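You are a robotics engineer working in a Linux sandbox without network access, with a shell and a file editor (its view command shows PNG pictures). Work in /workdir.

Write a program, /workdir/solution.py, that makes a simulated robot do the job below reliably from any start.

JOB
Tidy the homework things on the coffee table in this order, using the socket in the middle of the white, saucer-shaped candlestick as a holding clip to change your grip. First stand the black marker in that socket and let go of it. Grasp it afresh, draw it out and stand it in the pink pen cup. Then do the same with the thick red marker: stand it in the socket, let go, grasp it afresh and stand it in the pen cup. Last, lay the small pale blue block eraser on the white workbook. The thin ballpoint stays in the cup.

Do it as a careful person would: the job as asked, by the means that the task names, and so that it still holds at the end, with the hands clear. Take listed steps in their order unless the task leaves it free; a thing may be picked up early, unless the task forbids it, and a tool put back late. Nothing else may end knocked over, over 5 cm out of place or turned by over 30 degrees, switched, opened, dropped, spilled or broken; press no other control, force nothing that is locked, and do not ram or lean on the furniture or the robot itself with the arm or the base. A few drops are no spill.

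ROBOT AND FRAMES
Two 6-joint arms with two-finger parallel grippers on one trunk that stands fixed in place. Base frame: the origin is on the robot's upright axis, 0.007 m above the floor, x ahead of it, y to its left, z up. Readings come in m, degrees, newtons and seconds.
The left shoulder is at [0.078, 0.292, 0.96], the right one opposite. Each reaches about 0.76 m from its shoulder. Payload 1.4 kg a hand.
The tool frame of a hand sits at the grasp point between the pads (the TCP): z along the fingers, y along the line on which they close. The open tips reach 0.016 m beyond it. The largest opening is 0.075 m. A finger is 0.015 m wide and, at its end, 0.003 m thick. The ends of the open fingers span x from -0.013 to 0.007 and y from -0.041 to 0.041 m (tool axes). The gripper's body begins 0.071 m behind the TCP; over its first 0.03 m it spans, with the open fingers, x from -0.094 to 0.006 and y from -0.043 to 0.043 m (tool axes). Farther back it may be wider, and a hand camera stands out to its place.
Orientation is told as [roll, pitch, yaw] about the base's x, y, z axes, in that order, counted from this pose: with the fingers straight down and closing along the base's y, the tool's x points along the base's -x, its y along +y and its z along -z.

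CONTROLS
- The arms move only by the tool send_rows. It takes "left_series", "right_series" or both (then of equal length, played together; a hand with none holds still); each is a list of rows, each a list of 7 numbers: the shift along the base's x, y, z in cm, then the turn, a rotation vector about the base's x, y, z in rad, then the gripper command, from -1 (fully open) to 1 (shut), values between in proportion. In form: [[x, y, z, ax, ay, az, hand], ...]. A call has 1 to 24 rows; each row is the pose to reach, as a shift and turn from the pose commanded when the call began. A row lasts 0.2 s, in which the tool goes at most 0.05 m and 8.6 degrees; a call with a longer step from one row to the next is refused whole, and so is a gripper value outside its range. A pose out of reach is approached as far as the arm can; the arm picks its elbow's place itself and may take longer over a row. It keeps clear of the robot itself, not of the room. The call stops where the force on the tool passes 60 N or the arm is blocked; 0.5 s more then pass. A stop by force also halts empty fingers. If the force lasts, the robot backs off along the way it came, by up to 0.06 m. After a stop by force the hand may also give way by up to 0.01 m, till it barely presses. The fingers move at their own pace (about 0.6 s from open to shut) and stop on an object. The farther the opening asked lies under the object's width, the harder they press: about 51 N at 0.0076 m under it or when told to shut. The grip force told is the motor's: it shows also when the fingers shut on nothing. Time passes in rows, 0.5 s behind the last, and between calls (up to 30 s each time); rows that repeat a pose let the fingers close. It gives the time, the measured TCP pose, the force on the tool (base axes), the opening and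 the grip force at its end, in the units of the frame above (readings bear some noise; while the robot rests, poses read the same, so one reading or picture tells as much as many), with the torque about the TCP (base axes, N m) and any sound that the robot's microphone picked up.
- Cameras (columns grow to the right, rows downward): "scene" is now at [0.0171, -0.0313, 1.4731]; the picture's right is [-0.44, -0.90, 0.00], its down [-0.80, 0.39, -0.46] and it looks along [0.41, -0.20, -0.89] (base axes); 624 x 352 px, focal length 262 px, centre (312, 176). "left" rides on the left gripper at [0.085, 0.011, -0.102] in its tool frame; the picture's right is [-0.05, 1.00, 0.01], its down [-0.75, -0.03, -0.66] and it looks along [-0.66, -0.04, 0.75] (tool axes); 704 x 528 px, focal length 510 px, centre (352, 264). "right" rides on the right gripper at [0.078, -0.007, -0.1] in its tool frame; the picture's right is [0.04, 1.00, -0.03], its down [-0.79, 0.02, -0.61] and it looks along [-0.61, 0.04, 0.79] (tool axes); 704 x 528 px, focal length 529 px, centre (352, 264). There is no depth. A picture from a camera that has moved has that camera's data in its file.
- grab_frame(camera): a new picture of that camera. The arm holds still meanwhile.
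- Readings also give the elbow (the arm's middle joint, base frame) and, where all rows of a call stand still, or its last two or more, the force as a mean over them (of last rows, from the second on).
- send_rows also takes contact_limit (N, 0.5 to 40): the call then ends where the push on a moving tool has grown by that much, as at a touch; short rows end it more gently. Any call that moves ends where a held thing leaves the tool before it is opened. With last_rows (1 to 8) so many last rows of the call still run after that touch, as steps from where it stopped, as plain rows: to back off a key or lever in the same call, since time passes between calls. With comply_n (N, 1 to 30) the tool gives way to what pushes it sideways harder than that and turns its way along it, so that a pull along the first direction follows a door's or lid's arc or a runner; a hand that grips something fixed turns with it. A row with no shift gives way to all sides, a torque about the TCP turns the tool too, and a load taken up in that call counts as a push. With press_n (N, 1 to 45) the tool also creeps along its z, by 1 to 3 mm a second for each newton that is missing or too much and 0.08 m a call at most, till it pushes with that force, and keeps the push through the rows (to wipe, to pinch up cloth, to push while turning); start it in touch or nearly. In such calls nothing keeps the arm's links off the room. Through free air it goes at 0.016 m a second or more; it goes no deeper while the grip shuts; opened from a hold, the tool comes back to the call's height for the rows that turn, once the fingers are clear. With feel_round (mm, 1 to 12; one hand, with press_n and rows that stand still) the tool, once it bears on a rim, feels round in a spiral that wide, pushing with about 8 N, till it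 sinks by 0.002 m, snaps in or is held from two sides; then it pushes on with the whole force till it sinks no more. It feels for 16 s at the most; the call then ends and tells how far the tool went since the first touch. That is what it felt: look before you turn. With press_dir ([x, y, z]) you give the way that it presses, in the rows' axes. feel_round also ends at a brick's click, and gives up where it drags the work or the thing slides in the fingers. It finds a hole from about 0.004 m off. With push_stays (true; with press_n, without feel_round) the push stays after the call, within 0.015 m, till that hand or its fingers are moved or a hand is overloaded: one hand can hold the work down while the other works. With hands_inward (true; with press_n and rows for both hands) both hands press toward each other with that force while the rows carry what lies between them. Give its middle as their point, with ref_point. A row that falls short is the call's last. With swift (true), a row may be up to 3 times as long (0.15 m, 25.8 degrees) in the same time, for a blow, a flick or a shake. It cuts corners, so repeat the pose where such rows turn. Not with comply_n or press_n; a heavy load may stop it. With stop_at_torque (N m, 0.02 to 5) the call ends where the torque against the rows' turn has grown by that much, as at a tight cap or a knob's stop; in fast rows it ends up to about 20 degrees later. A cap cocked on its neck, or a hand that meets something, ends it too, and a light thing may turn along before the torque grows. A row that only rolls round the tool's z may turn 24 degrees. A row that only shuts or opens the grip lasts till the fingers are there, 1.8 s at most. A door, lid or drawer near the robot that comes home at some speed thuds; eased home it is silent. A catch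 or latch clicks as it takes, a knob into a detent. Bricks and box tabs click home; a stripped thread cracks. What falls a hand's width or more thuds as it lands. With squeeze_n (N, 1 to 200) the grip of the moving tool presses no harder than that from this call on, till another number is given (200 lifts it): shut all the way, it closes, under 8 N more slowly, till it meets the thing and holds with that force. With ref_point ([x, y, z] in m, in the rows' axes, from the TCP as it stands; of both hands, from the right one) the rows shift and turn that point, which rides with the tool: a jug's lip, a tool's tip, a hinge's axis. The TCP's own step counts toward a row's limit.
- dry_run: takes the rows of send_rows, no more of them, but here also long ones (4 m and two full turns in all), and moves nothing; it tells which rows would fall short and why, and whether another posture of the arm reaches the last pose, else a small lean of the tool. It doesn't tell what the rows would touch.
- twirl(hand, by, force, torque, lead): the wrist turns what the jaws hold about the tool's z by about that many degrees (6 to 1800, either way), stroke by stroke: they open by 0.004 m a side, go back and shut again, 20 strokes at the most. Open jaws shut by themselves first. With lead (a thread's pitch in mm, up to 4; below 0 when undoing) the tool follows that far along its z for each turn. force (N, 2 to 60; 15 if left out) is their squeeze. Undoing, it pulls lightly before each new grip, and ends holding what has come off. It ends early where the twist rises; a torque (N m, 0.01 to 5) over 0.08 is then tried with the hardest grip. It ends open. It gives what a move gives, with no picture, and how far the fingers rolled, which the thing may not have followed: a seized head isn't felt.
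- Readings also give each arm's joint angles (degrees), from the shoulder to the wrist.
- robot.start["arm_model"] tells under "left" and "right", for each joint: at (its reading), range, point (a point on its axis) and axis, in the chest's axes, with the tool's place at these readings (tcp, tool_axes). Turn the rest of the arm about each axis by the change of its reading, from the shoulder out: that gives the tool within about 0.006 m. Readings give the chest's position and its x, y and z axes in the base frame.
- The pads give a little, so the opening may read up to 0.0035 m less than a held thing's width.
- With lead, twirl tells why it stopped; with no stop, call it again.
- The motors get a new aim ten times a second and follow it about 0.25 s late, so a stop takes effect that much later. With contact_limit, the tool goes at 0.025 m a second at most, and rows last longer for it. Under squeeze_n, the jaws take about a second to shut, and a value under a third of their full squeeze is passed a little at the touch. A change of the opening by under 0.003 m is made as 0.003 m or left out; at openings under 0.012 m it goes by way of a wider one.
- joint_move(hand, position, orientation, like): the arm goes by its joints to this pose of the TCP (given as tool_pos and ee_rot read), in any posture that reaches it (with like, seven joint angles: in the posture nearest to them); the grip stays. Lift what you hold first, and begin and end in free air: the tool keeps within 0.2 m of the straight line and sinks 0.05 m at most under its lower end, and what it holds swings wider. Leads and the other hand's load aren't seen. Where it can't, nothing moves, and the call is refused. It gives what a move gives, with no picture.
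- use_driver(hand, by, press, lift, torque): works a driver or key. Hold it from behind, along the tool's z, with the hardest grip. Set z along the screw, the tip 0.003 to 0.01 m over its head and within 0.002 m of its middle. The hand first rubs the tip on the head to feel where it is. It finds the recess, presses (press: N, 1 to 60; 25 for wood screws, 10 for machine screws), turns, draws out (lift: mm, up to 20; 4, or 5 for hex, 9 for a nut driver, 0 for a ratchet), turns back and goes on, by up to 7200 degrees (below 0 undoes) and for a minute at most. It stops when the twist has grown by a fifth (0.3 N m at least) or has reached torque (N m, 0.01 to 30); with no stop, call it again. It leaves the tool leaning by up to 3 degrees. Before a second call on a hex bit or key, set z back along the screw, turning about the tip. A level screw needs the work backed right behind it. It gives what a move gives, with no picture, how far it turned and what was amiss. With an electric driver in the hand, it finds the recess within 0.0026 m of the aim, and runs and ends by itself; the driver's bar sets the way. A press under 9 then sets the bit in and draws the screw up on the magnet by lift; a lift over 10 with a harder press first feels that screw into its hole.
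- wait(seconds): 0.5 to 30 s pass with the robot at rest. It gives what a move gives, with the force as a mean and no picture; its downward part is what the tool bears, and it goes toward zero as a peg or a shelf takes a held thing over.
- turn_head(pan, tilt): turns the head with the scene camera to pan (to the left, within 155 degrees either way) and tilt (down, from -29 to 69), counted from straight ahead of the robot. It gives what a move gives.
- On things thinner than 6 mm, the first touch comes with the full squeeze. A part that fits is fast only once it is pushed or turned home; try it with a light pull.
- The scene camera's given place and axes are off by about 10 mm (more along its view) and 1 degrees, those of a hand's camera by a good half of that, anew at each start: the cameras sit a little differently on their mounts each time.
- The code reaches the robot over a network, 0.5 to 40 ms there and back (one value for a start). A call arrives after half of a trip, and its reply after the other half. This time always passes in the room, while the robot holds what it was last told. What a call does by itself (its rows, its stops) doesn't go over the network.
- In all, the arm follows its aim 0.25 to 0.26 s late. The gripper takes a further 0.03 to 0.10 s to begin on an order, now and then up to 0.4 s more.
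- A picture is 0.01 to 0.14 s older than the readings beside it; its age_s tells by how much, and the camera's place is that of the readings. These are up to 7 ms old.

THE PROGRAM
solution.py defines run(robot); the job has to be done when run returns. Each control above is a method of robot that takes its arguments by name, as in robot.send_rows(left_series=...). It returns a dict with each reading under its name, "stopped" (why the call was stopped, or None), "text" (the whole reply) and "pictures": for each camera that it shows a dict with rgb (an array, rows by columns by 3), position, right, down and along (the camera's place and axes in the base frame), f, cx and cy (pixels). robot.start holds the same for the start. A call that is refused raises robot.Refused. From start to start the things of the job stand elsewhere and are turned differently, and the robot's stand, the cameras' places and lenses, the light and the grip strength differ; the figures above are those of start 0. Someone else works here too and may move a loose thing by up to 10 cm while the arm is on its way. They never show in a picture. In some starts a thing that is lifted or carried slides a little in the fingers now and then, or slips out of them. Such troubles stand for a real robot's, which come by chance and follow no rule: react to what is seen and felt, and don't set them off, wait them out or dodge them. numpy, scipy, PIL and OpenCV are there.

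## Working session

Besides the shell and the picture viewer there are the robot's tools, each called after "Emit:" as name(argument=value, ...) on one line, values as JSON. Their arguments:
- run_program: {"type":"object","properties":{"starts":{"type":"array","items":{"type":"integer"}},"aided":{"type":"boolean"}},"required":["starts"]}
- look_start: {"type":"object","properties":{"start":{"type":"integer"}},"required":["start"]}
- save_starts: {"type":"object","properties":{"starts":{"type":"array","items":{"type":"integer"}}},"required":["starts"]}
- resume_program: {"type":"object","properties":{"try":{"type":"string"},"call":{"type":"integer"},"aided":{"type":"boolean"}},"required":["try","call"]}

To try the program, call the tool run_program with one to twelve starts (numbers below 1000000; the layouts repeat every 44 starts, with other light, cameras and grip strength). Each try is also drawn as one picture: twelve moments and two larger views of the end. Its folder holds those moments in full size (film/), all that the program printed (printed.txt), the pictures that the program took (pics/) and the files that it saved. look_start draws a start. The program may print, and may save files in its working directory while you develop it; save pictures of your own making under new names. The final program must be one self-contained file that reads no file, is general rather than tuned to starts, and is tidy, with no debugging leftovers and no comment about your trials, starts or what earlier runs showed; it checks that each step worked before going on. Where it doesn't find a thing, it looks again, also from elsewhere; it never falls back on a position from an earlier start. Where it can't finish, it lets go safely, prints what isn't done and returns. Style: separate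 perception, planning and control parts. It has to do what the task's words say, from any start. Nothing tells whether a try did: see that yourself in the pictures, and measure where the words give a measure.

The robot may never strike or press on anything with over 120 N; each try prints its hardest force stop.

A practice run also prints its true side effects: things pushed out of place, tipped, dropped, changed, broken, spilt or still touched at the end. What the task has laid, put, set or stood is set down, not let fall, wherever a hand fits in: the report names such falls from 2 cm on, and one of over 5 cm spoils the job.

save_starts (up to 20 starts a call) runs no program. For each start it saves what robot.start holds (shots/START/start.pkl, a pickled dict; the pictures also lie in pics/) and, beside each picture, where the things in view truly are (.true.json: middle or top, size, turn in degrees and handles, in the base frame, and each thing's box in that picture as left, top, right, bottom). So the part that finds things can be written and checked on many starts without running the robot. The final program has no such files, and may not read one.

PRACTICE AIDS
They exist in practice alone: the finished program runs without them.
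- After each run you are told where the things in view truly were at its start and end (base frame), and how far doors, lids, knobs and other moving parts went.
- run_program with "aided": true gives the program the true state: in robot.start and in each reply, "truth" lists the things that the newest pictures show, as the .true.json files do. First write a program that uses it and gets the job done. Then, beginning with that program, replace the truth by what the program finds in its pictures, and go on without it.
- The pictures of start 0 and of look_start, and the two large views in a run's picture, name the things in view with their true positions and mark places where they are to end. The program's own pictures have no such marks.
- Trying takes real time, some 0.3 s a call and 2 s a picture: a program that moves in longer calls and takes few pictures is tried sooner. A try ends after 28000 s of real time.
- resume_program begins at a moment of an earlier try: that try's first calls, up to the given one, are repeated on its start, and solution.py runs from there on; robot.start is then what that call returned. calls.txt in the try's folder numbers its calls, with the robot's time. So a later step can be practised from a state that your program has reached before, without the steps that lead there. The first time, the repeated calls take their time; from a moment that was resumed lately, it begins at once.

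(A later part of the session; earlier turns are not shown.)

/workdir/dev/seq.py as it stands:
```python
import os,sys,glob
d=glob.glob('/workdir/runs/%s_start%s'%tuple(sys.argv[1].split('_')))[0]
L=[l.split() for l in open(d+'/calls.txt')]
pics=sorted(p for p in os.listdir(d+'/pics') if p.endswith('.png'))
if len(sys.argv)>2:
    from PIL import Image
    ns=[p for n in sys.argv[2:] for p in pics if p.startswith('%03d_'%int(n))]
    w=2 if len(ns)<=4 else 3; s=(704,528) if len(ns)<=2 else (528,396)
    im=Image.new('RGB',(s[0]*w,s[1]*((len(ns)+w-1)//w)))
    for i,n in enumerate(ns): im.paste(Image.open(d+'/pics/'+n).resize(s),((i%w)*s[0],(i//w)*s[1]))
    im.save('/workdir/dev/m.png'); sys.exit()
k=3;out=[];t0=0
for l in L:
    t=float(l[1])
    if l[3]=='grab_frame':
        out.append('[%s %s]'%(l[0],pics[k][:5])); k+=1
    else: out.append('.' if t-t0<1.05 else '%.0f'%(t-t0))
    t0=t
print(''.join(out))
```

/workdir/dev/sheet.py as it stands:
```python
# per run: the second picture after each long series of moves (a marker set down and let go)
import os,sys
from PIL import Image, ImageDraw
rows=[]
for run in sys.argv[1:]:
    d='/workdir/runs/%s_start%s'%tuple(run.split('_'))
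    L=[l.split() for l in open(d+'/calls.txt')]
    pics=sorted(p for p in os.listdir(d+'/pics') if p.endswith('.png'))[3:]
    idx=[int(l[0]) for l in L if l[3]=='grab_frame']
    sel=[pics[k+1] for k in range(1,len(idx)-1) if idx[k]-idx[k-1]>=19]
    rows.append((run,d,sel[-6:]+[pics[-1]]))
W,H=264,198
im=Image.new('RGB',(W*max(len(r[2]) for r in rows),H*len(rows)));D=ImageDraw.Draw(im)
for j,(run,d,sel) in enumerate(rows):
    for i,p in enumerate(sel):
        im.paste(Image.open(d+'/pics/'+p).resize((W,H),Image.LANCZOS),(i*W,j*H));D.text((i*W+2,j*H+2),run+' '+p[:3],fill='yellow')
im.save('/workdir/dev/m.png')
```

View /workdir/dev/m.png

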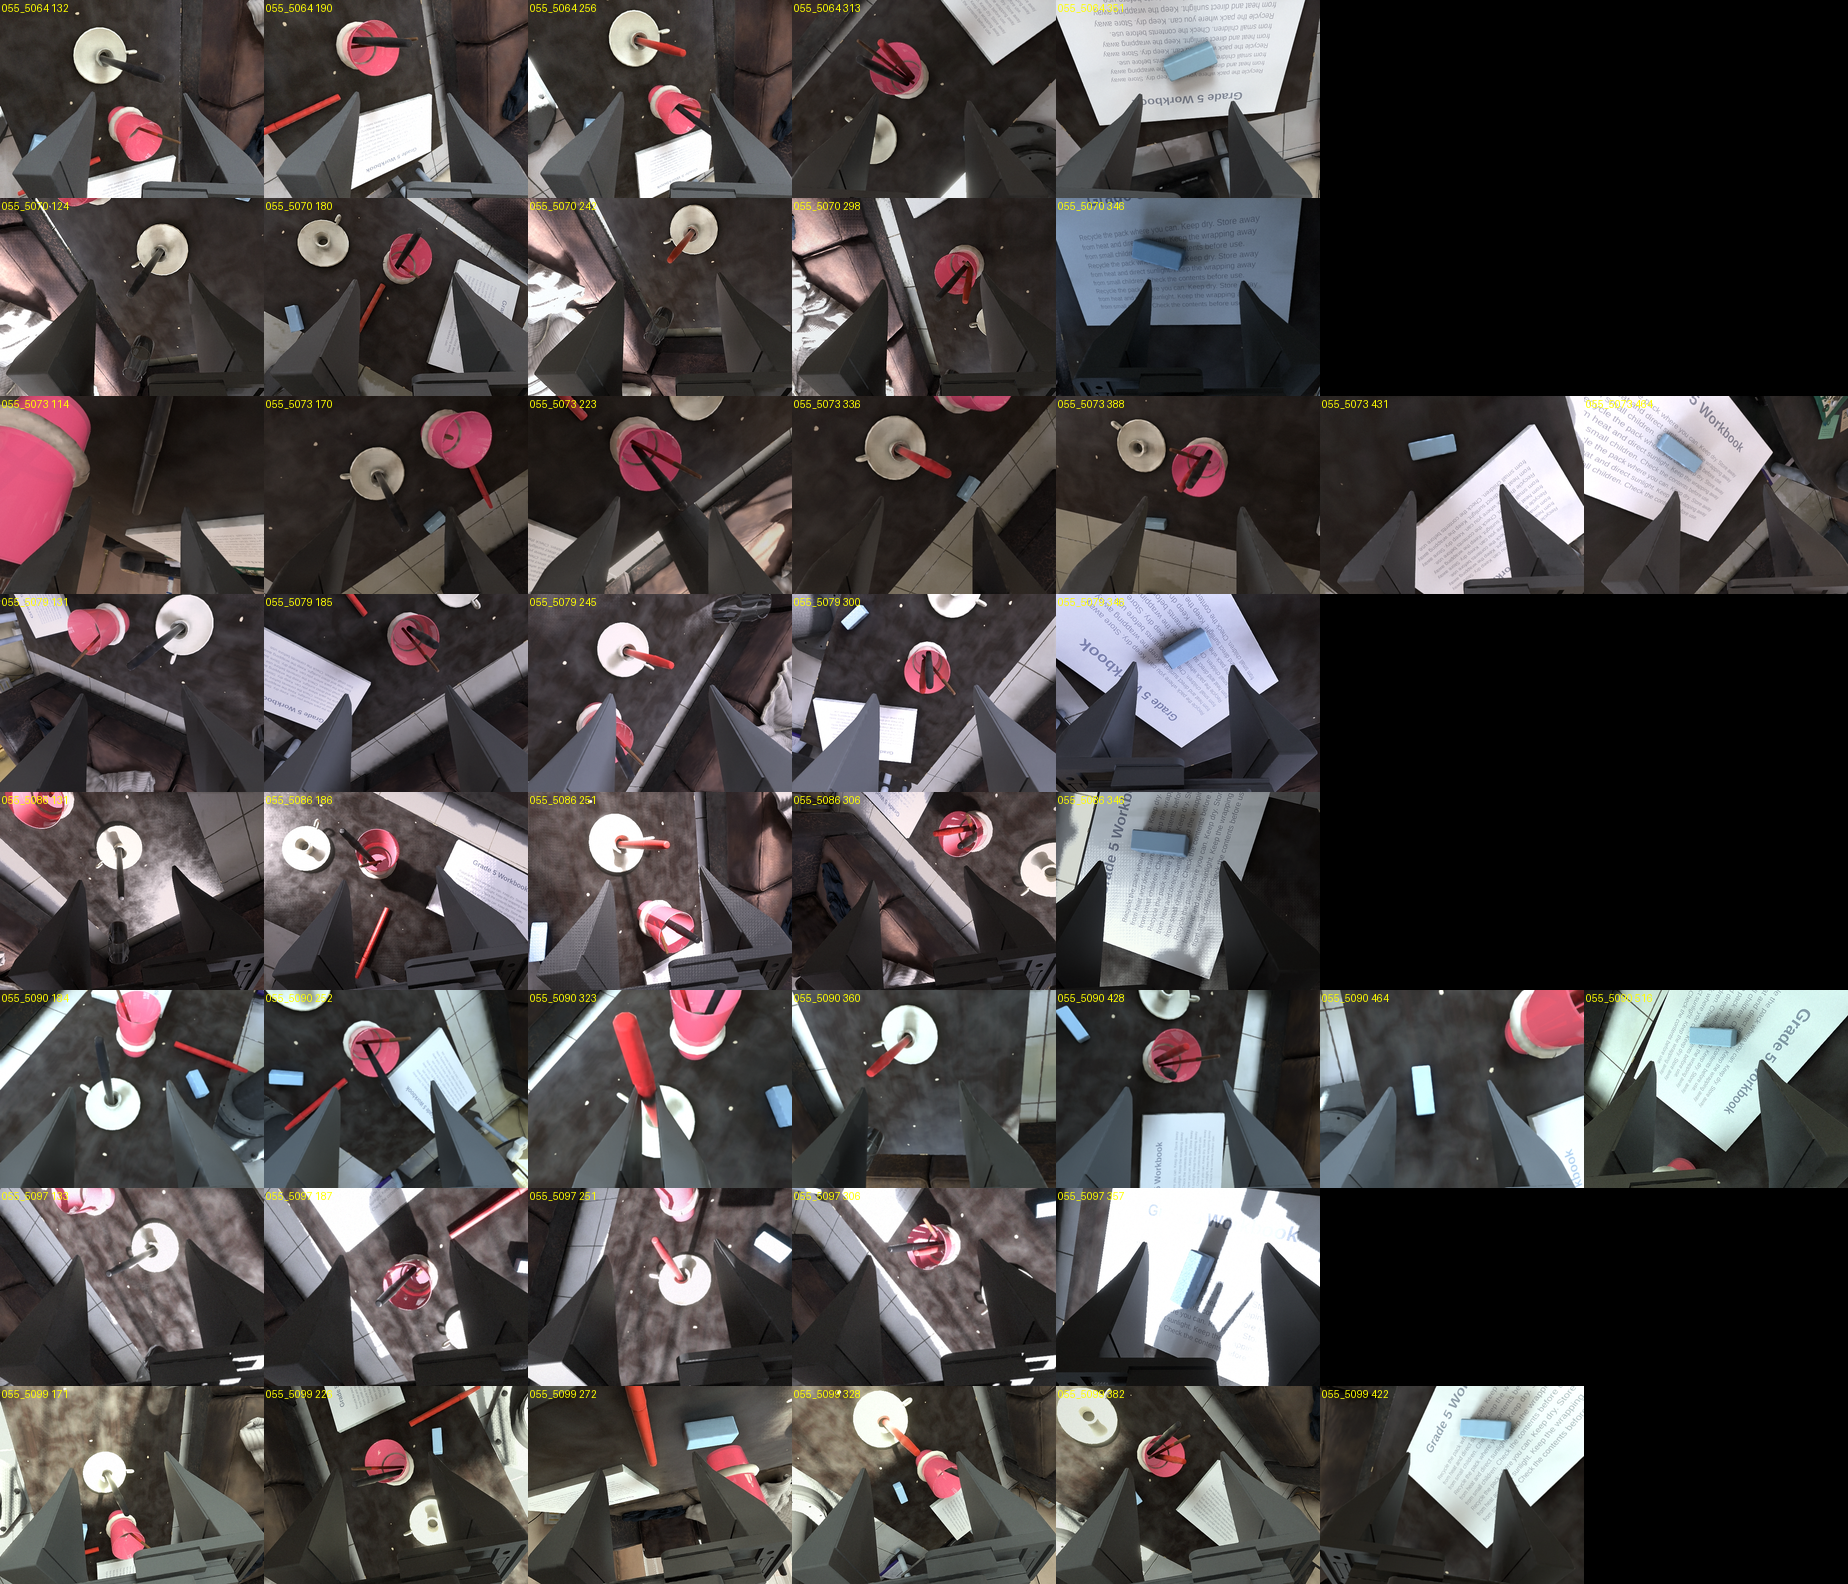

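View /workdir/runs/055_start5090/film.png

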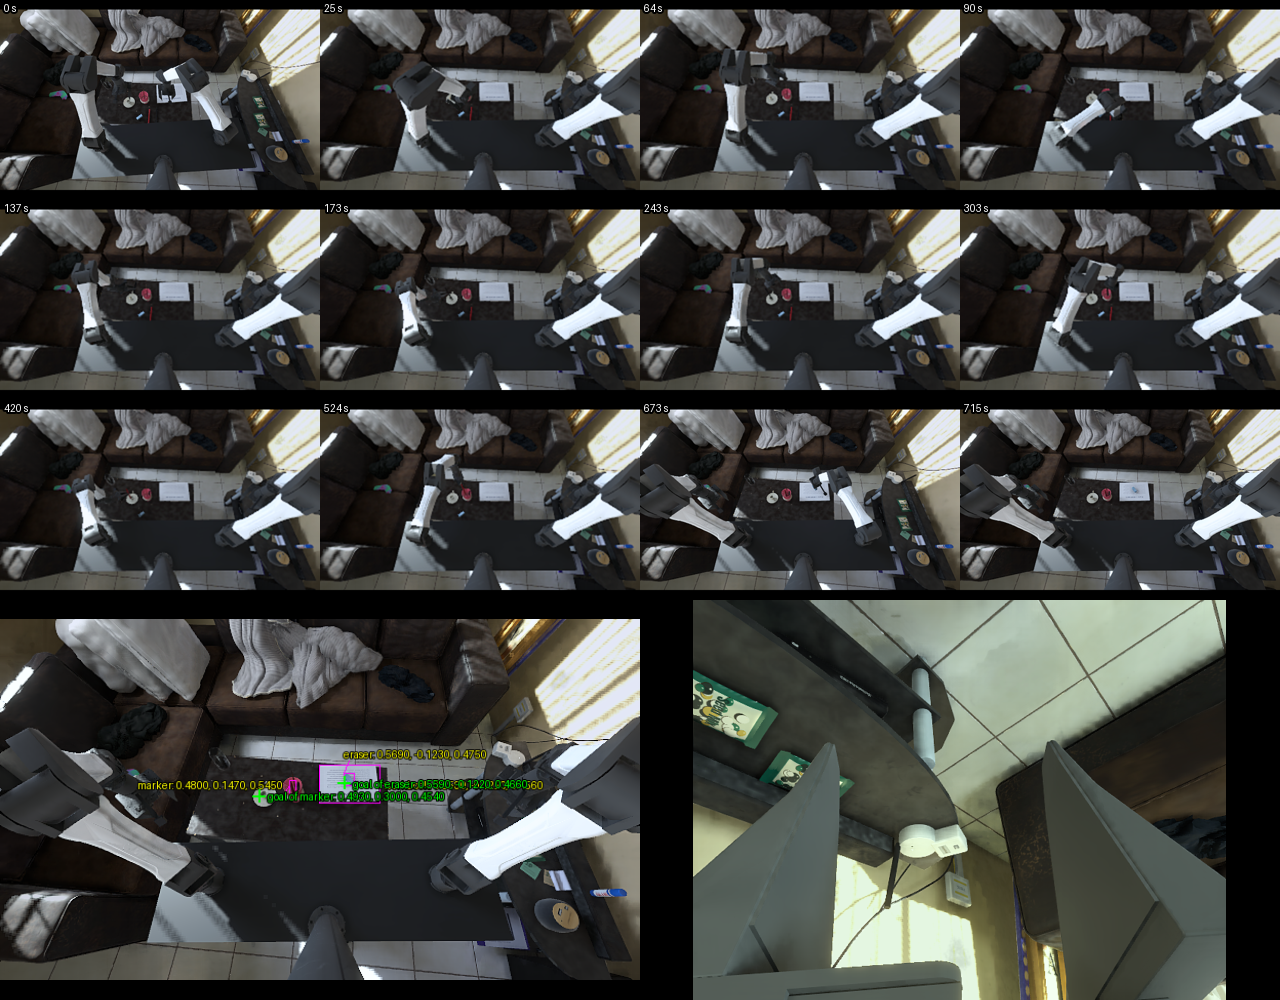

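Emit:
run_program(starts=[5104,5149,5194,5239,5285,5330,5375,5420,5465])

```text
start 5104: the program ran to its end; ended at 626 s after 363 calls; force stops 0; side effects: none; picture: runs/056_start5104/film.png
truly, at the start (base frame, m): marker middle [0.348, -0.032, 0.421], turned -89.0 degrees; white candlestick top [0.485, 0.196, 0.419], turned 1.0 degrees; marker middle [0.345, -0.057, 0.421], turned -89.0 degrees; eraser middle [0.364, 0.125, 0.427], turned -179.0 degrees; workbook middle [0.501, -0.282, 0.421], turned -35.0 degrees; ballpoint pen middle [0.497, 0.015, 0.5], turned 113.0 degrees; enamel candlestick middle [0.498, 0.197, 0.431], turned 1.0 degrees; pen cup middle [0.515, 0.023, 0.476], turned 114.0 degrees; coffee table middle [0.496, 0.056, 0.204], turned -91.0 degrees; glass middle [0.65, 0.425, 0.479], turned -89.0 degrees
truly, at the end (base frame, m): marker middle [0.496, 0.045, 0.524], turned 180.0 degrees; white candlestick top [0.484, 0.196, 0.419], turned 1.0 degrees; marker middle [0.501, 0.021, 0.51], turned -43.0 degrees; eraser middle [0.507, -0.285, 0.441], turned 135.0 degrees; workbook middle [0.501, -0.282, 0.421], turned -35.0 degrees
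Trying again: the red marker is not seen where it was.

start 5149: the program ran to its end; ended at 705 s after 383 calls; force stops 0; side effects: none; picture: runs/056_start5149/film.png
truly, at the start (base frame, m): marker middle [0.292, -0.146, 0.448], turned -84.0 degrees; white candlestick top [0.416, 0.093, 0.446], turned 16.0 degrees; marker middle [0.277, -0.124, 0.448], turned -84.0 degrees; eraser middle [0.321, 0.049, 0.453], turned -20.0 degrees; workbook middle [0.541, -0.413, 0.448], turned 17.0 degrees; ballpoint pen middle [0.43, -0.046, 0.527], turned -11.0 degrees; pen cup middle [0.427, -0.066, 0.503], turned -11.0 degrees; enamel candlestick middle [0.428, 0.097, 0.458], turned 16.0 degrees; coffee table middle [0.436, -0.04, 0.221], turned -86.0 degrees; glass middle [0.565, 0.357, 0.506], turned -84.0 degrees
truly, at the end (base frame, m): marker middle [0.442, -0.064, 0.552], turned 36.0 degrees; white candlestick top [0.416, 0.09, 0.446], turned 15.0 degrees; pen cup top [0.427, -0.066, 0.445], turned -11.0 degrees; marker middle [0.416, -0.063, 0.537], turned -130.0 degrees; eraser middle [0.542, -0.412, 0.467], turned -93.0 degrees; workbook middle [0.541, -0.413, 0.448], turned 17.0 degrees

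start 5194: the program ran to its end; ended at 855 s after 521 calls; force stops 0; side effects: none; picture: runs/056_start5194/film.png
truly, at the start (base frame, m): marker middle [0.399, -0.133, 0.461], turned -92.0 degrees; white candlestick top [0.563, 0.141, 0.459], turned -2.0 degrees; marker middle [0.396, -0.063, 0.461], turned -92.0 degrees; eraser middle [0.424, 0.029, 0.467], turned 142.0 degrees; workbook middle [0.615, -0.333, 0.46], turned 170.0 degrees; ballpoint pen middle [0.601, -0.042, 0.54], turned -75.0 degrees; pen cup middle [0.582, -0.048, 0.516], turned -74.0 degrees; enamel candlestick middle [0.576, 0.14, 0.471], turned -2.0 degrees; coffee table middle [0.567, 0.001, 0.231], turned -93.0 degrees
truly, at the end (base frame, m): marker middle [0.594, -0.056, 0.565], turned -4.0 degrees; white candlestick top [0.561, 0.144, 0.459], turned -1.0 degrees; pen cup top [0.582, -0.048, 0.457], turned -74.0 degrees; marker middle [0.585, -0.035, 0.55], turned 90.0 degrees; eraser middle [0.618, -0.332, 0.481], turned 80.0 degrees; workbook middle [0.615, -0.333, 0.46], turned 170.0 degrees
Trying again: the black marker is not seen where it was.
Trying again: the black marker is not seen where it was.

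start 5239: the program ran to its end; ended at 563 s after 389 calls; force stops 0; side effects: none; picture: runs/056_start5239/film.png
truly, at the start (base frame, m): marker middle [0.298, -0.235, 0.438], turned -94.0 degrees; white candlestick top [0.48, -0.031, 0.436], turned 114.0 degrees; marker middle [0.287, -0.211, 0.438], turned -94.0 degrees; eraser middle [0.341, -0.133, 0.444], turned -115.0 degrees; workbook middle [0.402, -0.484, 0.438], turned -14.0 degrees; ballpoint pen middle [0.494, -0.168, 0.518], turned -138.0 degrees; pen cup middle [0.48, -0.154, 0.494], turned -137.0 degrees; enamel candlestick middle [0.475, -0.019, 0.448], turned 114.0 degrees; coffee table middle [0.456, -0.155, 0.215], turned -95.0 degrees
truly, at the end (base frame, m): marker middle [0.47, -0.168, 0.542], turned 15.0 degrees; white candlestick top [0.479, -0.035, 0.436], turned 115.0 degrees; marker middle [0.48, -0.129, 0.526], turned -98.0 degrees; eraser middle [0.4, -0.486, 0.458], turned 176.0 degrees; workbook middle [0.402, -0.484, 0.438], turned -14.0 degrees
Trying again: the red marker is not seen where it was.

start 5285: the program ran to its end; ended at 565 s after 331 calls; force stops 0; side effects: none; picture: runs/056_start5285/film.png
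truly, at the start (base frame, m): marker middle [0.325, 0.062, 0.429], turned -88.0 degrees; white candlestick top [0.457, 0.294, 0.427], turned 2.0 degrees; marker middle [0.323, 0.038, 0.429], turned -88.0 degrees; eraser middle [0.354, 0.24, 0.434], turned -16.0 degrees; workbook middle [0.49, -0.188, 0.428], turned -149.0 degrees; ballpoint pen middle [0.503, 0.136, 0.508], turned -88.0 degrees; pen cup middle [0.484, 0.135, 0.484], turned -88.0 degrees; enamel candlestick middle [0.469, 0.294, 0.439], turned 2.0 degrees; coffee table middle [0.471, 0.154, 0.211], turned -89.0 degrees
truly, at the end (base frame, m): marker middle [0.511, 0.129, 0.53], turned 60.0 degrees; white candlestick top [0.458, 0.294, 0.427], turned 2.0 degrees; marker middle [0.483, 0.148, 0.518], turned 48.0 degrees; eraser middle [0.488, -0.188, 0.448], turned 41.0 degrees; workbook middle [0.49, -0.188, 0.428], turned -149.0 degrees

start 5330: the program ran to its end; ended at 573 s after 341 calls; force stops 0; side effects: none; picture: runs/056_start5330/film.png
truly, at the start (base frame, m): marker middle [0.316, -0.034, 0.455], turned -90.0 degrees; white candlestick top [0.472, 0.246, 0.453], turned 0.0 degrees; marker middle [0.311, 0.036, 0.455], turned -90.0 degrees; eraser middle [0.385, 0.084, 0.461], turned -73.0 degrees; workbook middle [0.577, -0.269, 0.455], turned 173.0 degrees; ballpoint pen middle [0.518, 0.095, 0.534], turned -40.0 degrees; pen cup middle [0.506, 0.079, 0.51], turned -39.0 degrees; enamel candlestick middle [0.484, 0.246, 0.465], turned 0.0 degrees; coffee table middle [0.48, 0.106, 0.223], turned -91.0 degrees
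truly, at the end (base frame, m): marker middle [0.526, 0.065, 0.554], turned 93.0 degrees; white candlestick top [0.484, 0.251, 0.453], turned 1.0 degrees; marker middle [0.491, 0.085, 0.544], turned -176.0 degrees; eraser middle [0.583, -0.272, 0.475], turned -118.0 degrees; workbook middle [0.577, -0.269, 0.455], turned 173.0 degrees; round speaker pairing button middle [0.181, -0.813, 0.476], slid to -0.0 (shut 0.0, open 0.002)
truly, parts that move: round speaker pairing button slides from 0 (shut) to 2 (open) mm: -0 at the start, -0 to -0 on the way, -0 at the end

start 5375: the program ran to its end; ended at 817 s after 465 calls; force stops 0; side effects: none; picture: runs/056_start5375/film.png
truly, at the start (base frame, m): marker middle [0.247, -0.076, 0.418], turned -92.0 degrees; white candlestick top [0.393, 0.144, 0.416], turned -2.0 degrees; marker middle [0.243, -0.101, 0.418], turned -92.0 degrees; workbook middle [0.424, -0.359, 0.418], turned -8.0 degrees; ballpoint pen middle [0.425, -0.032, 0.498], turned -83.0 degrees; pen cup middle [0.406, -0.035, 0.474], turned -82.0 degrees; enamel candlestick middle [0.406, 0.144, 0.428], turned -2.0 degrees; coffee table middle [0.397, 0.004, 0.203], turned -93.0 degrees; glass middle [0.567, 0.361, 0.476], turned -92.0 degrees
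truly, at the end (base frame, m): marker middle [0.406, -0.023, 0.522], turned 153.0 degrees; white candlestick top [0.393, 0.145, 0.416], turned -2.0 degrees; marker middle [0.401, -0.047, 0.507], turned -32.0 degrees; eraser middle [0.421, -0.357, 0.438], turned 82.0 degrees; workbook middle [0.424, -0.359, 0.418], turned -8.0 degrees
Trying again: the black marker is not seen where it was.
Trying again: the red marker is not seen where it was.

start 5420: the program ran to its end; ended at 620 s after 377 calls; force stops 0; side effects: none; picture: runs/056_start5420/film.png
truly, at the start (base frame, m): marker middle [0.413, -0.077, 0.427], turned -89.0 degrees; white candlestick top [0.549, 0.15, 0.424], turned 1.0 degrees; marker middle [0.41, -0.102, 0.427], turned -89.0 degrees; eraser middle [0.426, 0.057, 0.433], turned -45.0 degrees; workbook middle [0.566, -0.33, 0.426], turned 39.0 degrees; ballpoint pen middle [0.597, -0.031, 0.506], turned -89.0 degrees; pen cup middle [0.577, -0.032, 0.482], turned -88.0 degrees; enamel candlestick middle [0.561, 0.15, 0.437], turned 1.0 degrees; coffee table middle [0.559, 0.01, 0.211], turned -91.0 degrees
truly, at the end (base frame, m): marker middle [0.583, -0.046, 0.531], turned 129.0 degrees; white candlestick top [0.549, 0.15, 0.424], turned 1.0 degrees; pen cup top [0.579, -0.033, 0.423], turned -89.0 degrees; marker middle [0.584, -0.023, 0.516], turned 25.0 degrees; eraser middle [0.574, -0.329, 0.447], turned -91.0 degrees; workbook middle [0.566, -0.33, 0.426], turned 39.0 degrees

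start 5465: the program ran to its end; ended at 572 s after 349 calls; force stops 0; side effects: none; picture: runs/056_start5465/film.png
truly, at the start (base frame, m): marker middle [0.342, -0.01, 0.452], turned -84.0 degrees; white candlestick top [0.462, 0.235, 0.449], turned 6.0 degrees; marker middle [0.327, 0.011, 0.452], turned -84.0 degrees; eraser middle [0.333, 0.092, 0.457], turned -158.0 degrees; workbook middle [0.562, -0.246, 0.451], turned 161.0 degrees; ballpoint pen middle [0.519, 0.082, 0.531], turned -84.0 degrees; pen cup middle [0.499, 0.079, 0.507], turned -84.0 degrees; enamel candlestick middle [0.474, 0.237, 0.461], turned 6.0 degrees; coffee table middle [0.485, 0.097, 0.225], turned -85.0 degrees; glass middle [0.61, 0.494, 0.509], turned -84.0 degrees
truly, at the end (base frame, m): marker middle [0.497, 0.067, 0.556], turned -143.0 degrees; white candlestick top [0.462, 0.237, 0.449], turned 6.0 degrees; marker middle [0.498, 0.09, 0.541], turned -150.0 degrees; eraser middle [0.566, -0.246, 0.471], turned 130.0 degrees; workbook middle [0.562, -0.246, 0.451], turned 161.0 degrees
```

```bash
cd /workdir/dev; md5sum ../solution.py final_v12.py ../runs/056_start5465/solution.py; ls ../runs | tail -10; python3 sheet.py 056_5104 056_5149 056_5194 056_5239 056_5285 056_5330 056_5375 056_5420 056_5465
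```

```text
44f912eb536949d750548beecf85817f  ../solution.py
44f912eb536949d750548beecf85817f  final_v12.py
44f912eb536949d750548beecf85817f  ../runs/056_start5465/solution.py
055_start5099
056_start5104
056_start5149
056_start5194
056_start5239
056_start5285
056_start5330
056_start5375
056_start5420
056_start5465
```

View /workdir/dev/m.png

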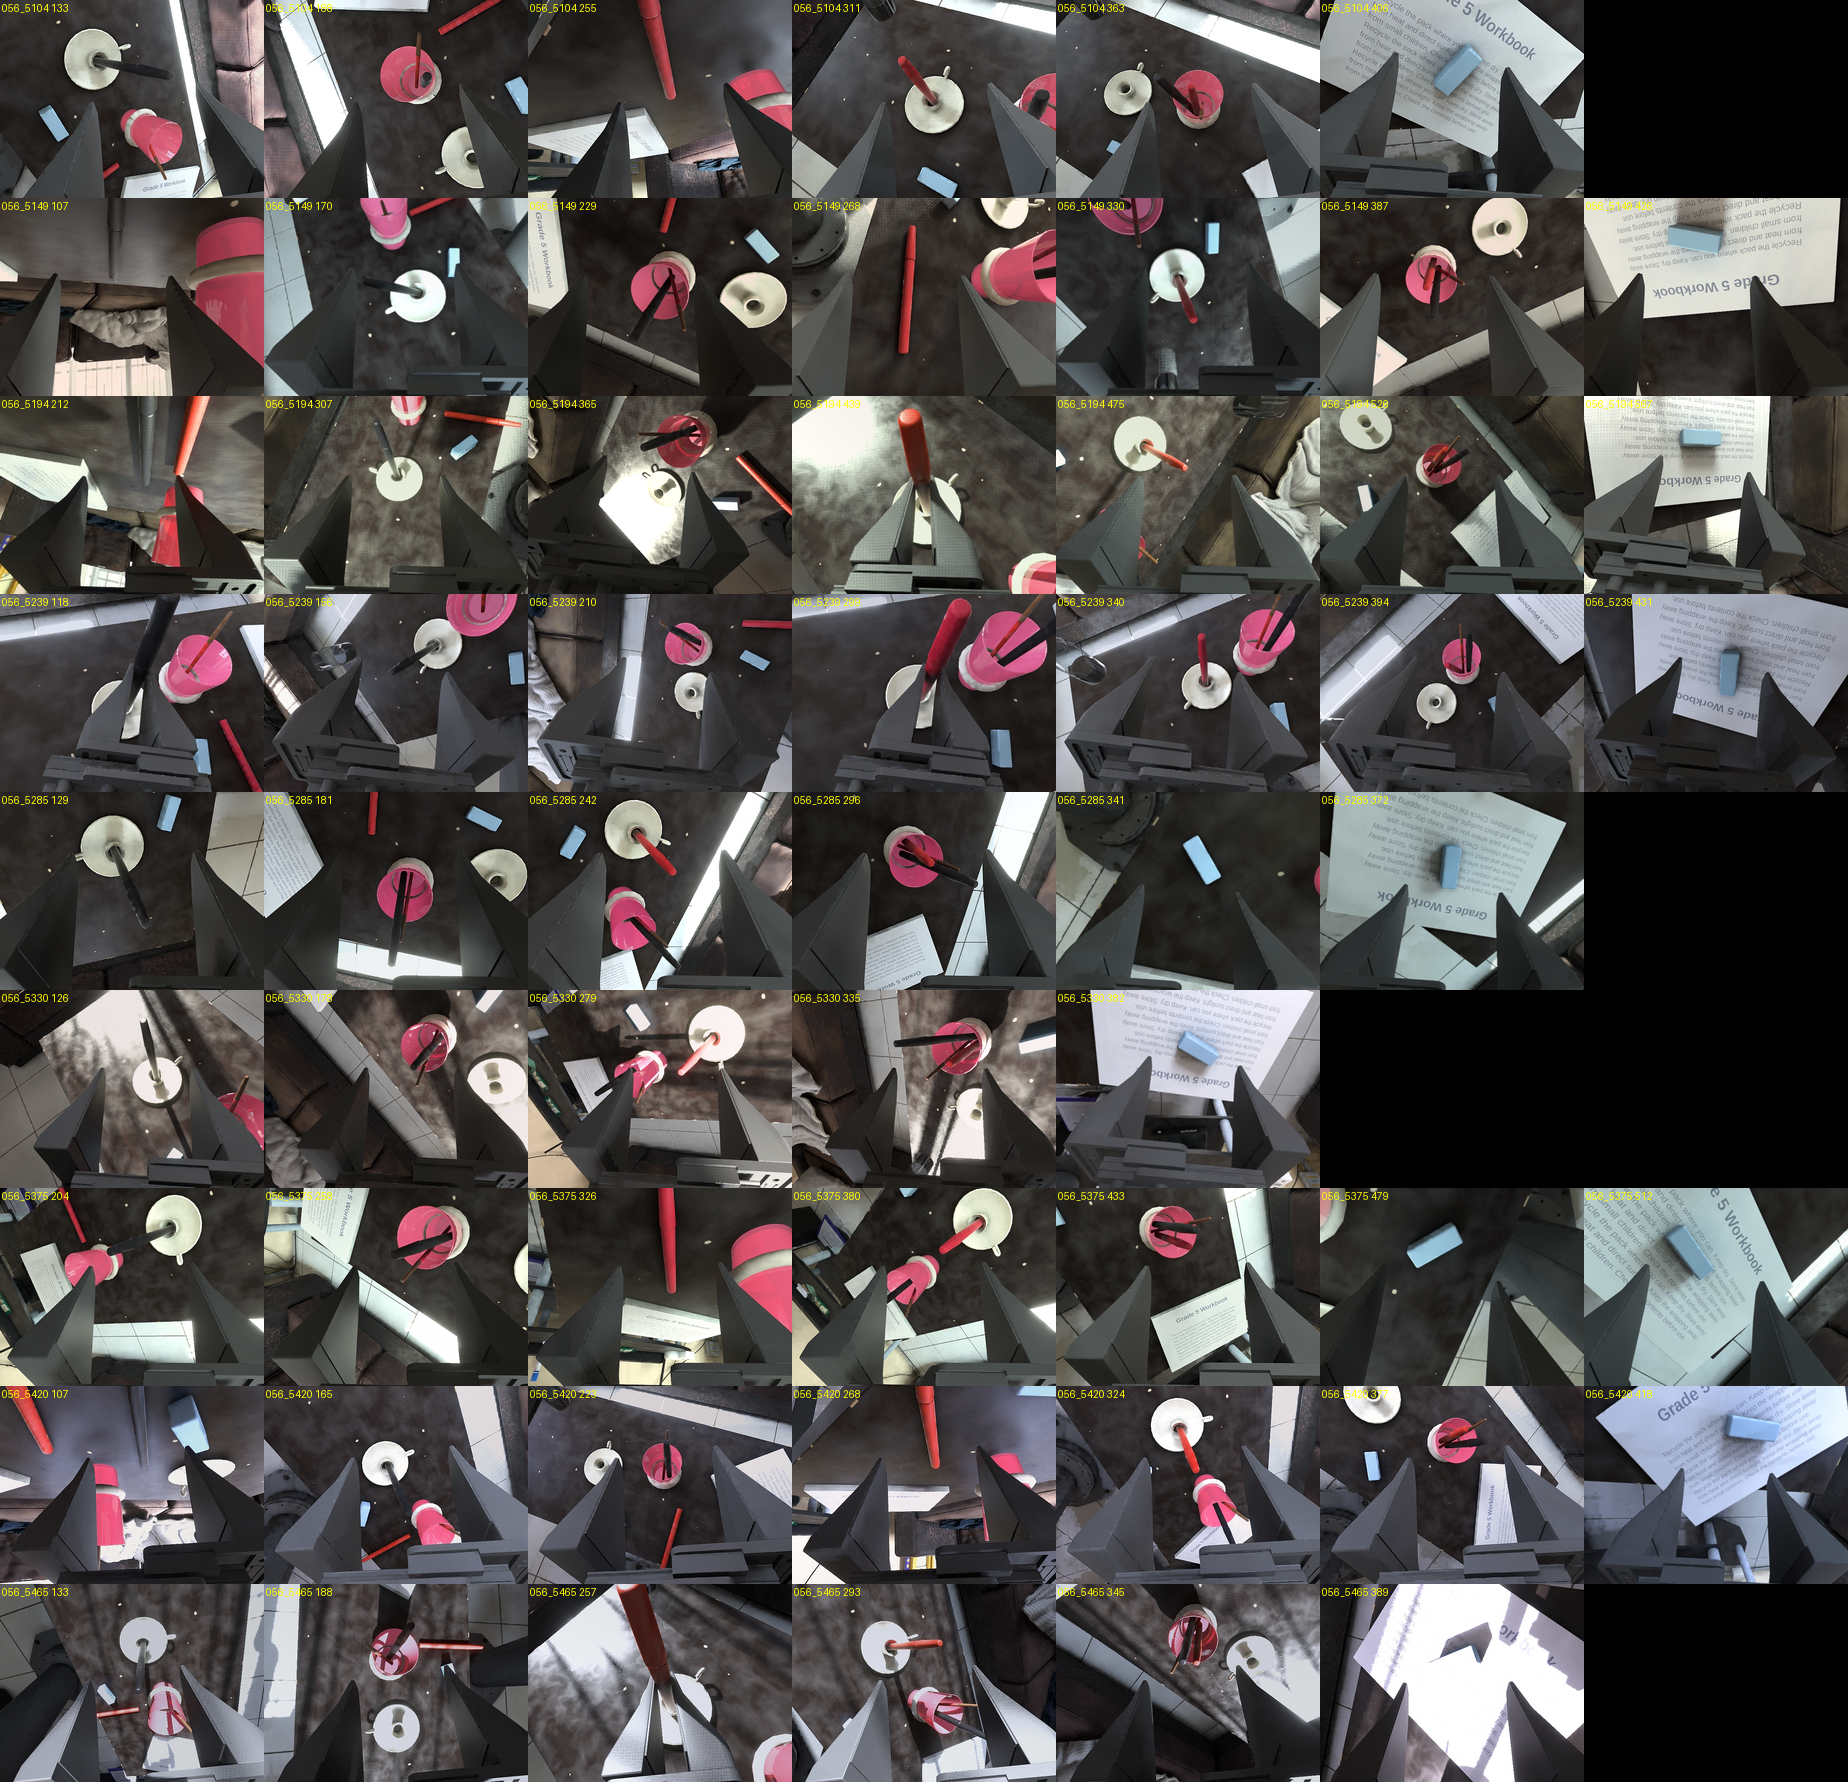

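Emit:
run_program(starts=[5511,5556,5602,5647,5692,5737,5782,5828,5873])

```text
start 5511: the program ran to its end; ended at 473 s after 287 calls; force stops 0; side effects: none; picture: runs/057_start5511/film.png
truly, at the start (base frame, m): marker middle [0.287, 0.137, 0.457], turned -86.0 degrees; white candlestick top [0.415, 0.38, 0.454], turned 4.0 degrees; marker middle [0.273, 0.16, 0.457], turned -86.0 degrees; eraser middle [0.35, 0.259, 0.463], turned 112.0 degrees; workbook middle [0.47, -0.068, 0.456], turned -172.0 degrees; enamel candlestick middle [0.428, 0.381, 0.467], turned 4.0 degrees; ballpoint pen middle [0.467, 0.225, 0.536], turned -86.0 degrees; pen cup middle [0.448, 0.222, 0.512], turned -86.0 degrees; coffee table middle [0.434, 0.241, 0.229], turned -87.0 degrees; glass middle [0.573, 0.636, 0.514], turned -86.0 degrees
truly, at the end (base frame, m): marker middle [0.433, 0.249, 0.56], turned 94.0 degrees; white candlestick top [0.417, 0.379, 0.454], turned 5.0 degrees; marker middle [0.447, 0.213, 0.546], turned 9.0 degrees; eraser middle [0.472, -0.074, 0.477], turned 59.0 degrees; workbook middle [0.47, -0.071, 0.456], turned -171.0 degrees; enamel candlestick middle [0.43, 0.381, 0.467], turned 5.0 degrees; glass middle [0.573, 0.636, 0.514], turned -86.0 degrees
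Trying again: the black marker is not seen where it was.
Trying again: the black marker is not seen where it was.

start 5556: the program ran to its end; ended at 671 s after 399 calls; force stops 0; side effects: none; picture: runs/057_start5556/film.png
truly, at the start (base frame, m): marker middle [0.332, -0.032, 0.43], turned -84.0 degrees; white candlestick top [0.45, 0.21, 0.428], turned 6.0 degrees; marker middle [0.331, -0.056, 0.43], turned -84.0 degrees; eraser middle [0.27, 0.144, 0.436], turned 57.0 degrees; workbook middle [0.587, -0.269, 0.43], turned -15.0 degrees; ballpoint pen middle [0.455, 0.041, 0.509], turned 72.0 degrees; enamel candlestick middle [0.463, 0.211, 0.44], turned 6.0 degrees; pen cup middle [0.474, 0.036, 0.485], turned 73.0 degrees; coffee table middle [0.473, 0.071, 0.209], turned -85.0 degrees; glass middle [0.597, 0.458, 0.488], turned -84.0 degrees
truly, at the end (base frame, m): marker middle [0.471, 0.049, 0.534], turned 160.0 degrees; white candlestick top [0.45, 0.211, 0.428], turned 6.0 degrees; pen cup top [0.474, 0.036, 0.427], turned 73.0 degrees; marker middle [0.473, 0.024, 0.519], turned 18.0 degrees; eraser middle [0.591, -0.268, 0.45], turned -65.0 degrees; workbook middle [0.587, -0.269, 0.43], turned -15.0 degrees
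Trying again: the eraser is not seen where it was.

start 5602: the program ran to its end; ended at 595 s after 344 calls; force stops 0; side effects: none; picture: runs/057_start5602/film.png
truly, at the start (base frame, m): marker middle [0.373, -0.021, 0.446], turned -96.0 degrees; white candlestick top [0.54, 0.192, 0.444], turned -6.0 degrees; marker middle [0.363, 0.002, 0.446], turned -96.0 degrees; eraser middle [0.418, 0.163, 0.451], turned -81.0 degrees; workbook middle [0.601, -0.212, 0.445], turned 94.0 degrees; ballpoint pen middle [0.529, 0.003, 0.525], turned 128.0 degrees; enamel candlestick middle [0.552, 0.191, 0.456], turned -6.0 degrees; pen cup middle [0.544, 0.016, 0.501], turned 129.0 degrees; coffee table middle [0.533, 0.052, 0.223], turned -98.0 degrees
truly, at the end (base frame, m): marker middle [0.558, 0.037, 0.545], turned 80.0 degrees; white candlestick top [0.541, 0.192, 0.444], turned -6.0 degrees; marker middle [0.57, 0.015, 0.534], turned -8.0 degrees; eraser middle [0.604, -0.212, 0.465], turned -56.0 degrees; workbook middle [0.601, -0.212, 0.445], turned 94.0 degrees
Trying again: the black marker is not seen where it was.

start 5647: the program ran to its end; ended at 439 s after 282 calls; force stops 0; side effects: none; picture: runs/057_start5647/film.png
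truly, at the start (base frame, m): marker middle [0.317, 0.121, 0.432], turned -95.0 degrees; white candlestick top [0.475, 0.333, 0.43], turned -5.0 degrees; marker middle [0.311, 0.096, 0.432], turned -95.0 degrees; eraser middle [0.315, 0.303, 0.438], turned 179.0 degrees; workbook middle [0.532, -0.05, 0.431], turned -89.0 degrees; enamel candlestick middle [0.487, 0.332, 0.442], turned -5.0 degrees; ballpoint pen middle [0.502, 0.171, 0.511], turned -95.0 degrees; pen cup middle [0.482, 0.172, 0.487], turned -95.0 degrees; coffee table middle [0.472, 0.193, 0.216], turned -96.0 degrees
truly, at the end (base frame, m): marker middle [0.482, 0.162, 0.536], turned -45.0 degrees; white candlestick top [0.48, 0.333, 0.43], turned -4.0 degrees; marker middle [0.483, 0.184, 0.521], turned 35.0 degrees; eraser middle [0.511, 0.008, 0.452], turned 61.0 degrees; workbook middle [0.533, -0.051, 0.431], turned -89.0 degrees

start 5692: the program ran to its end; ended at 763 s after 455 calls; force stops 0; side effects: none; picture: runs/057_start5692/film.png
truly, at the start (base frame, m): marker middle [0.417, -0.069, 0.426], turned -90.0 degrees; white candlestick top [0.562, 0.157, 0.424], turned 0.0 degrees; marker middle [0.413, -0.093, 0.426], turned -90.0 degrees; eraser middle [0.407, 0.115, 0.431], turned 87.0 degrees; workbook middle [0.614, -0.288, 0.425], turned -171.0 degrees; ballpoint pen middle [0.563, -0.002, 0.505], turned 43.0 degrees; enamel candlestick middle [0.574, 0.157, 0.436], turned 0.0 degrees; pen cup middle [0.577, -0.016, 0.481], turned 44.0 degrees
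truly, at the end (base frame, m): marker middle [0.565, 0.01, 0.527], turned 154.0 degrees; white candlestick top [0.564, 0.158, 0.424], turned 0.0 degrees; marker middle [0.567, -0.022, 0.515], turned 77.0 degrees; eraser middle [0.616, -0.29, 0.445], turned -102.0 degrees; workbook middle [0.614, -0.288, 0.425], turned -171.0 degrees
Trying again: the black marker is not seen where it was.

start 5737: the program ran to its end; ended at 744 s after 453 calls; force stops 0; side effects: none; picture: runs/057_start5737/film.png
truly, at the start (base frame, m): marker middle [0.271, -0.114, 0.433], turned -94.0 degrees; white candlestick top [0.427, 0.103, 0.43], turned -4.0 degrees; marker middle [0.266, -0.138, 0.433], turned -94.0 degrees; eraser middle [0.29, -0.009, 0.438], turned -13.0 degrees; workbook middle [0.465, -0.359, 0.432], turned 18.0 degrees; ballpoint pen middle [0.419, -0.027, 0.512], turned 71.0 degrees; pen cup middle [0.438, -0.032, 0.488], turned 72.0 degrees; enamel candlestick middle [0.44, 0.102, 0.443], turned -4.0 degrees; coffee table middle [0.426, -0.037, 0.214], turned -95.0 degrees; glass middle [0.612, 0.318, 0.49], turned -94.0 degrees
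truly, at the end (base frame, m): marker middle [0.434, -0.017, 0.537], turned -96.0 degrees; white candlestick top [0.421, 0.103, 0.43], turned -4.0 degrees; marker middle [0.432, -0.043, 0.522], turned -110.0 degrees; eraser middle [0.466, -0.361, 0.452], turned -53.0 degrees; workbook middle [0.465, -0.359, 0.432], turned 18.0 degrees

start 5782: the program ran to its end; ended at 553 s after 327 calls; force stops 0; side effects: none; picture: runs/057_start5782/film.png
truly, at the start (base frame, m): marker middle [0.397, -0.055, 0.437], turned -90.0 degrees; white candlestick top [0.544, 0.175, 0.435], turned 0.0 degrees; marker middle [0.385, -0.032, 0.437], turned -90.0 degrees; eraser middle [0.347, 0.036, 0.442], turned -177.0 degrees; workbook middle [0.657, -0.333, 0.437], turned -85.0 degrees; ballpoint pen middle [0.565, -0.002, 0.516], turned -128.0 degrees; pen cup middle [0.549, 0.01, 0.492], turned -127.0 degrees; enamel candlestick middle [0.556, 0.175, 0.447], turned 0.0 degrees; coffee table middle [0.551, 0.035, 0.211], turned -92.0 degrees
truly, at the end (base frame, m): marker middle [0.543, -0.002, 0.541], turned 135.0 degrees; white candlestick top [0.549, 0.174, 0.435], turned 0.0 degrees; marker middle [0.543, 0.034, 0.525], turned -3.0 degrees; eraser middle [0.612, -0.338, 0.456], turned 106.0 degrees; workbook middle [0.657, -0.333, 0.437], turned -85.0 degrees
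Trying again: the red marker is not seen where it was.

start 5828: the program ran to its end; ended at 714 s after 439 calls; force stops 0; side effects: none; picture: runs/057_start5828/film.png
truly, at the start (base frame, m): marker middle [0.386, -0.045, 0.45], turned -89.0 degrees; white candlestick top [0.536, 0.235, 0.448], turned 1.0 degrees; marker middle [0.38, 0.023, 0.45], turned -89.0 degrees; eraser middle [0.456, 0.136, 0.457], turned 123.0 degrees; workbook middle [0.576, -0.208, 0.45], turned -165.0 degrees; enamel candlestick middle [0.549, 0.235, 0.46], turned 1.0 degrees; ballpoint pen middle [0.563, 0.077, 0.53], turned -2.0 degrees; pen cup middle [0.564, 0.057, 0.506], turned -1.0 degrees; coffee table middle [0.547, 0.095, 0.222], turned -91.0 degrees; glass middle [0.71, 0.482, 0.508], turned -89.0 degrees
truly, at the end (base frame, m): marker middle [0.546, 0.049, 0.554], turned -37.0 degrees; white candlestick top [0.541, 0.235, 0.448], turned 2.0 degrees; pen cup top [0.562, 0.057, 0.447], turned -1.0 degrees; marker middle [0.555, 0.061, 0.539], turned 9.0 degrees; eraser middle [0.582, -0.207, 0.471], turned -55.0 degrees; workbook middle [0.576, -0.208, 0.45], turned -165.0 degrees; round speaker pairing button middle [0.186, -0.83, 0.478], slid to -0.0 (shut 0.0, open 0.002)
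truly, parts that move: round speaker pairing button slides from 0 (shut) to 2 (open) mm: -0 at the start, -0 to -0 on the way, -0 at the end
Trying again: the black marker did not go down to the bottom of the cup.
Trying again: the black marker did not go down to the bottom of the cup.
Trying again: the red marker did not go down to the bottom of the cup.
Trying again: the red marker did not go down to the bottom of the cup.

start 5873: the program ran to its end; ended at 741 s after 468 calls; force stops 0; side effects: none; picture: runs/057_start5873/film.png
truly, at the start (base frame, m): marker middle [0.269, 0.027, 0.419], turned -96.0 degrees; white candlestick top [0.433, 0.235, 0.416], turned -6.0 degrees; pen cup top [0.436, 0.074, 0.415], turned -96.0 degrees; marker middle [0.263, 0.002, 0.419], turned -96.0 degrees; eraser middle [0.309, 0.122, 0.425], turned -30.0 degrees; workbook middle [0.383, -0.23, 0.418], turned 80.0 degrees; ballpoint pen middle [0.455, 0.073, 0.498], turned -97.0 degrees; pen cup middle [0.436, 0.074, 0.474], turned -96.0 degrees; enamel candlestick middle [0.446, 0.234, 0.428], turned -6.0 degrees; glass middle [0.625, 0.439, 0.476], turned -96.0 degrees; coffee table middle [0.426, 0.095, 0.202], turned -98.0 degrees
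truly, at the end (base frame, m): marker middle [0.461, 0.081, 0.518], turned 152.0 degrees; white candlestick top [0.439, 0.238, 0.416], turned -6.0 degrees; marker middle [0.436, 0.064, 0.508], turned 117.0 degrees; eraser middle [0.386, -0.23, 0.439], turned 10.0 degrees; workbook middle [0.383, -0.23, 0.418], turned 80.0 degrees
Trying again: the red marker is not seen where it was.
```

```bash
cd /workdir/dev; python3 seq.py 057_5828 | cut -c1-2200
```

```text
541[4 005_s]4[6 007_l]4[8 010_l]3[10 012_l]55.[14 018_l]2[16 020_l]3[18 023_l]5[20 026_l]2[22 028_l]645.[27 035_r]4[29 037_r]4[31 040_r]53[34 044_r]2[36 046_r]3[38 049_r]5[40 051_r]3[42 054_r]2[44 056_r]3[46 059_r]4[48 061_r]7252[53 068_l]11111....[63 079_l]31262[69 087_l]2[71 089_l]2[73 091_l]2[75 094_l]31[78 097_l]41[81 101_l]41.......1.......2222[103 126_l]4[105 128_l]4[107 130_l]3[109 133_l]4[111 135_l]63[114 139_l]111131211263[127 154_l]211.1.1..........33[147 175_l]2[149 178_l]3[151 180_l]5[153 182_l]211....1........365[173 204_l]64[176 207_l]2[178 210_l]3[180 212_l]211.............22212[202 235_l]3[204 237_l]4[206 240_l]62[209 243_l]11111.....[220 255_l]31262[226 261_l]2[228 263_l]2[230 265_l]3[232 268_l]31[235 271_l]41[238 274_l]411......1.......2221[260 297_l]4[262 299_l]3[264 302_l]2[266 304_l]3[268 306_l]4[270 308_l]1121311112662[284 323_l][285 324_s]211..............43[305 344_l]4[307 347_l]3[309 349_l]5[311 351_l][312 352_s]111.........23[327 367_l]2[329 369_l]2[331 371_l]753[335 376_l][336 377_s]211..................1223[362 404_l]3[364 406_l]84[367 409_r]45[370 412_l]6[372 414_l]21111...3126311.......1122634[402 446_r]4[404 448_r]62[407 451_r]21111...3124[420 465_s]21........1215[435 480_r]2[437 482_r]53
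```

```bash
cd /workdir/dev; python3 seq.py 057_5828 154 182 212 323 376 406
```

```text
(no output)
```

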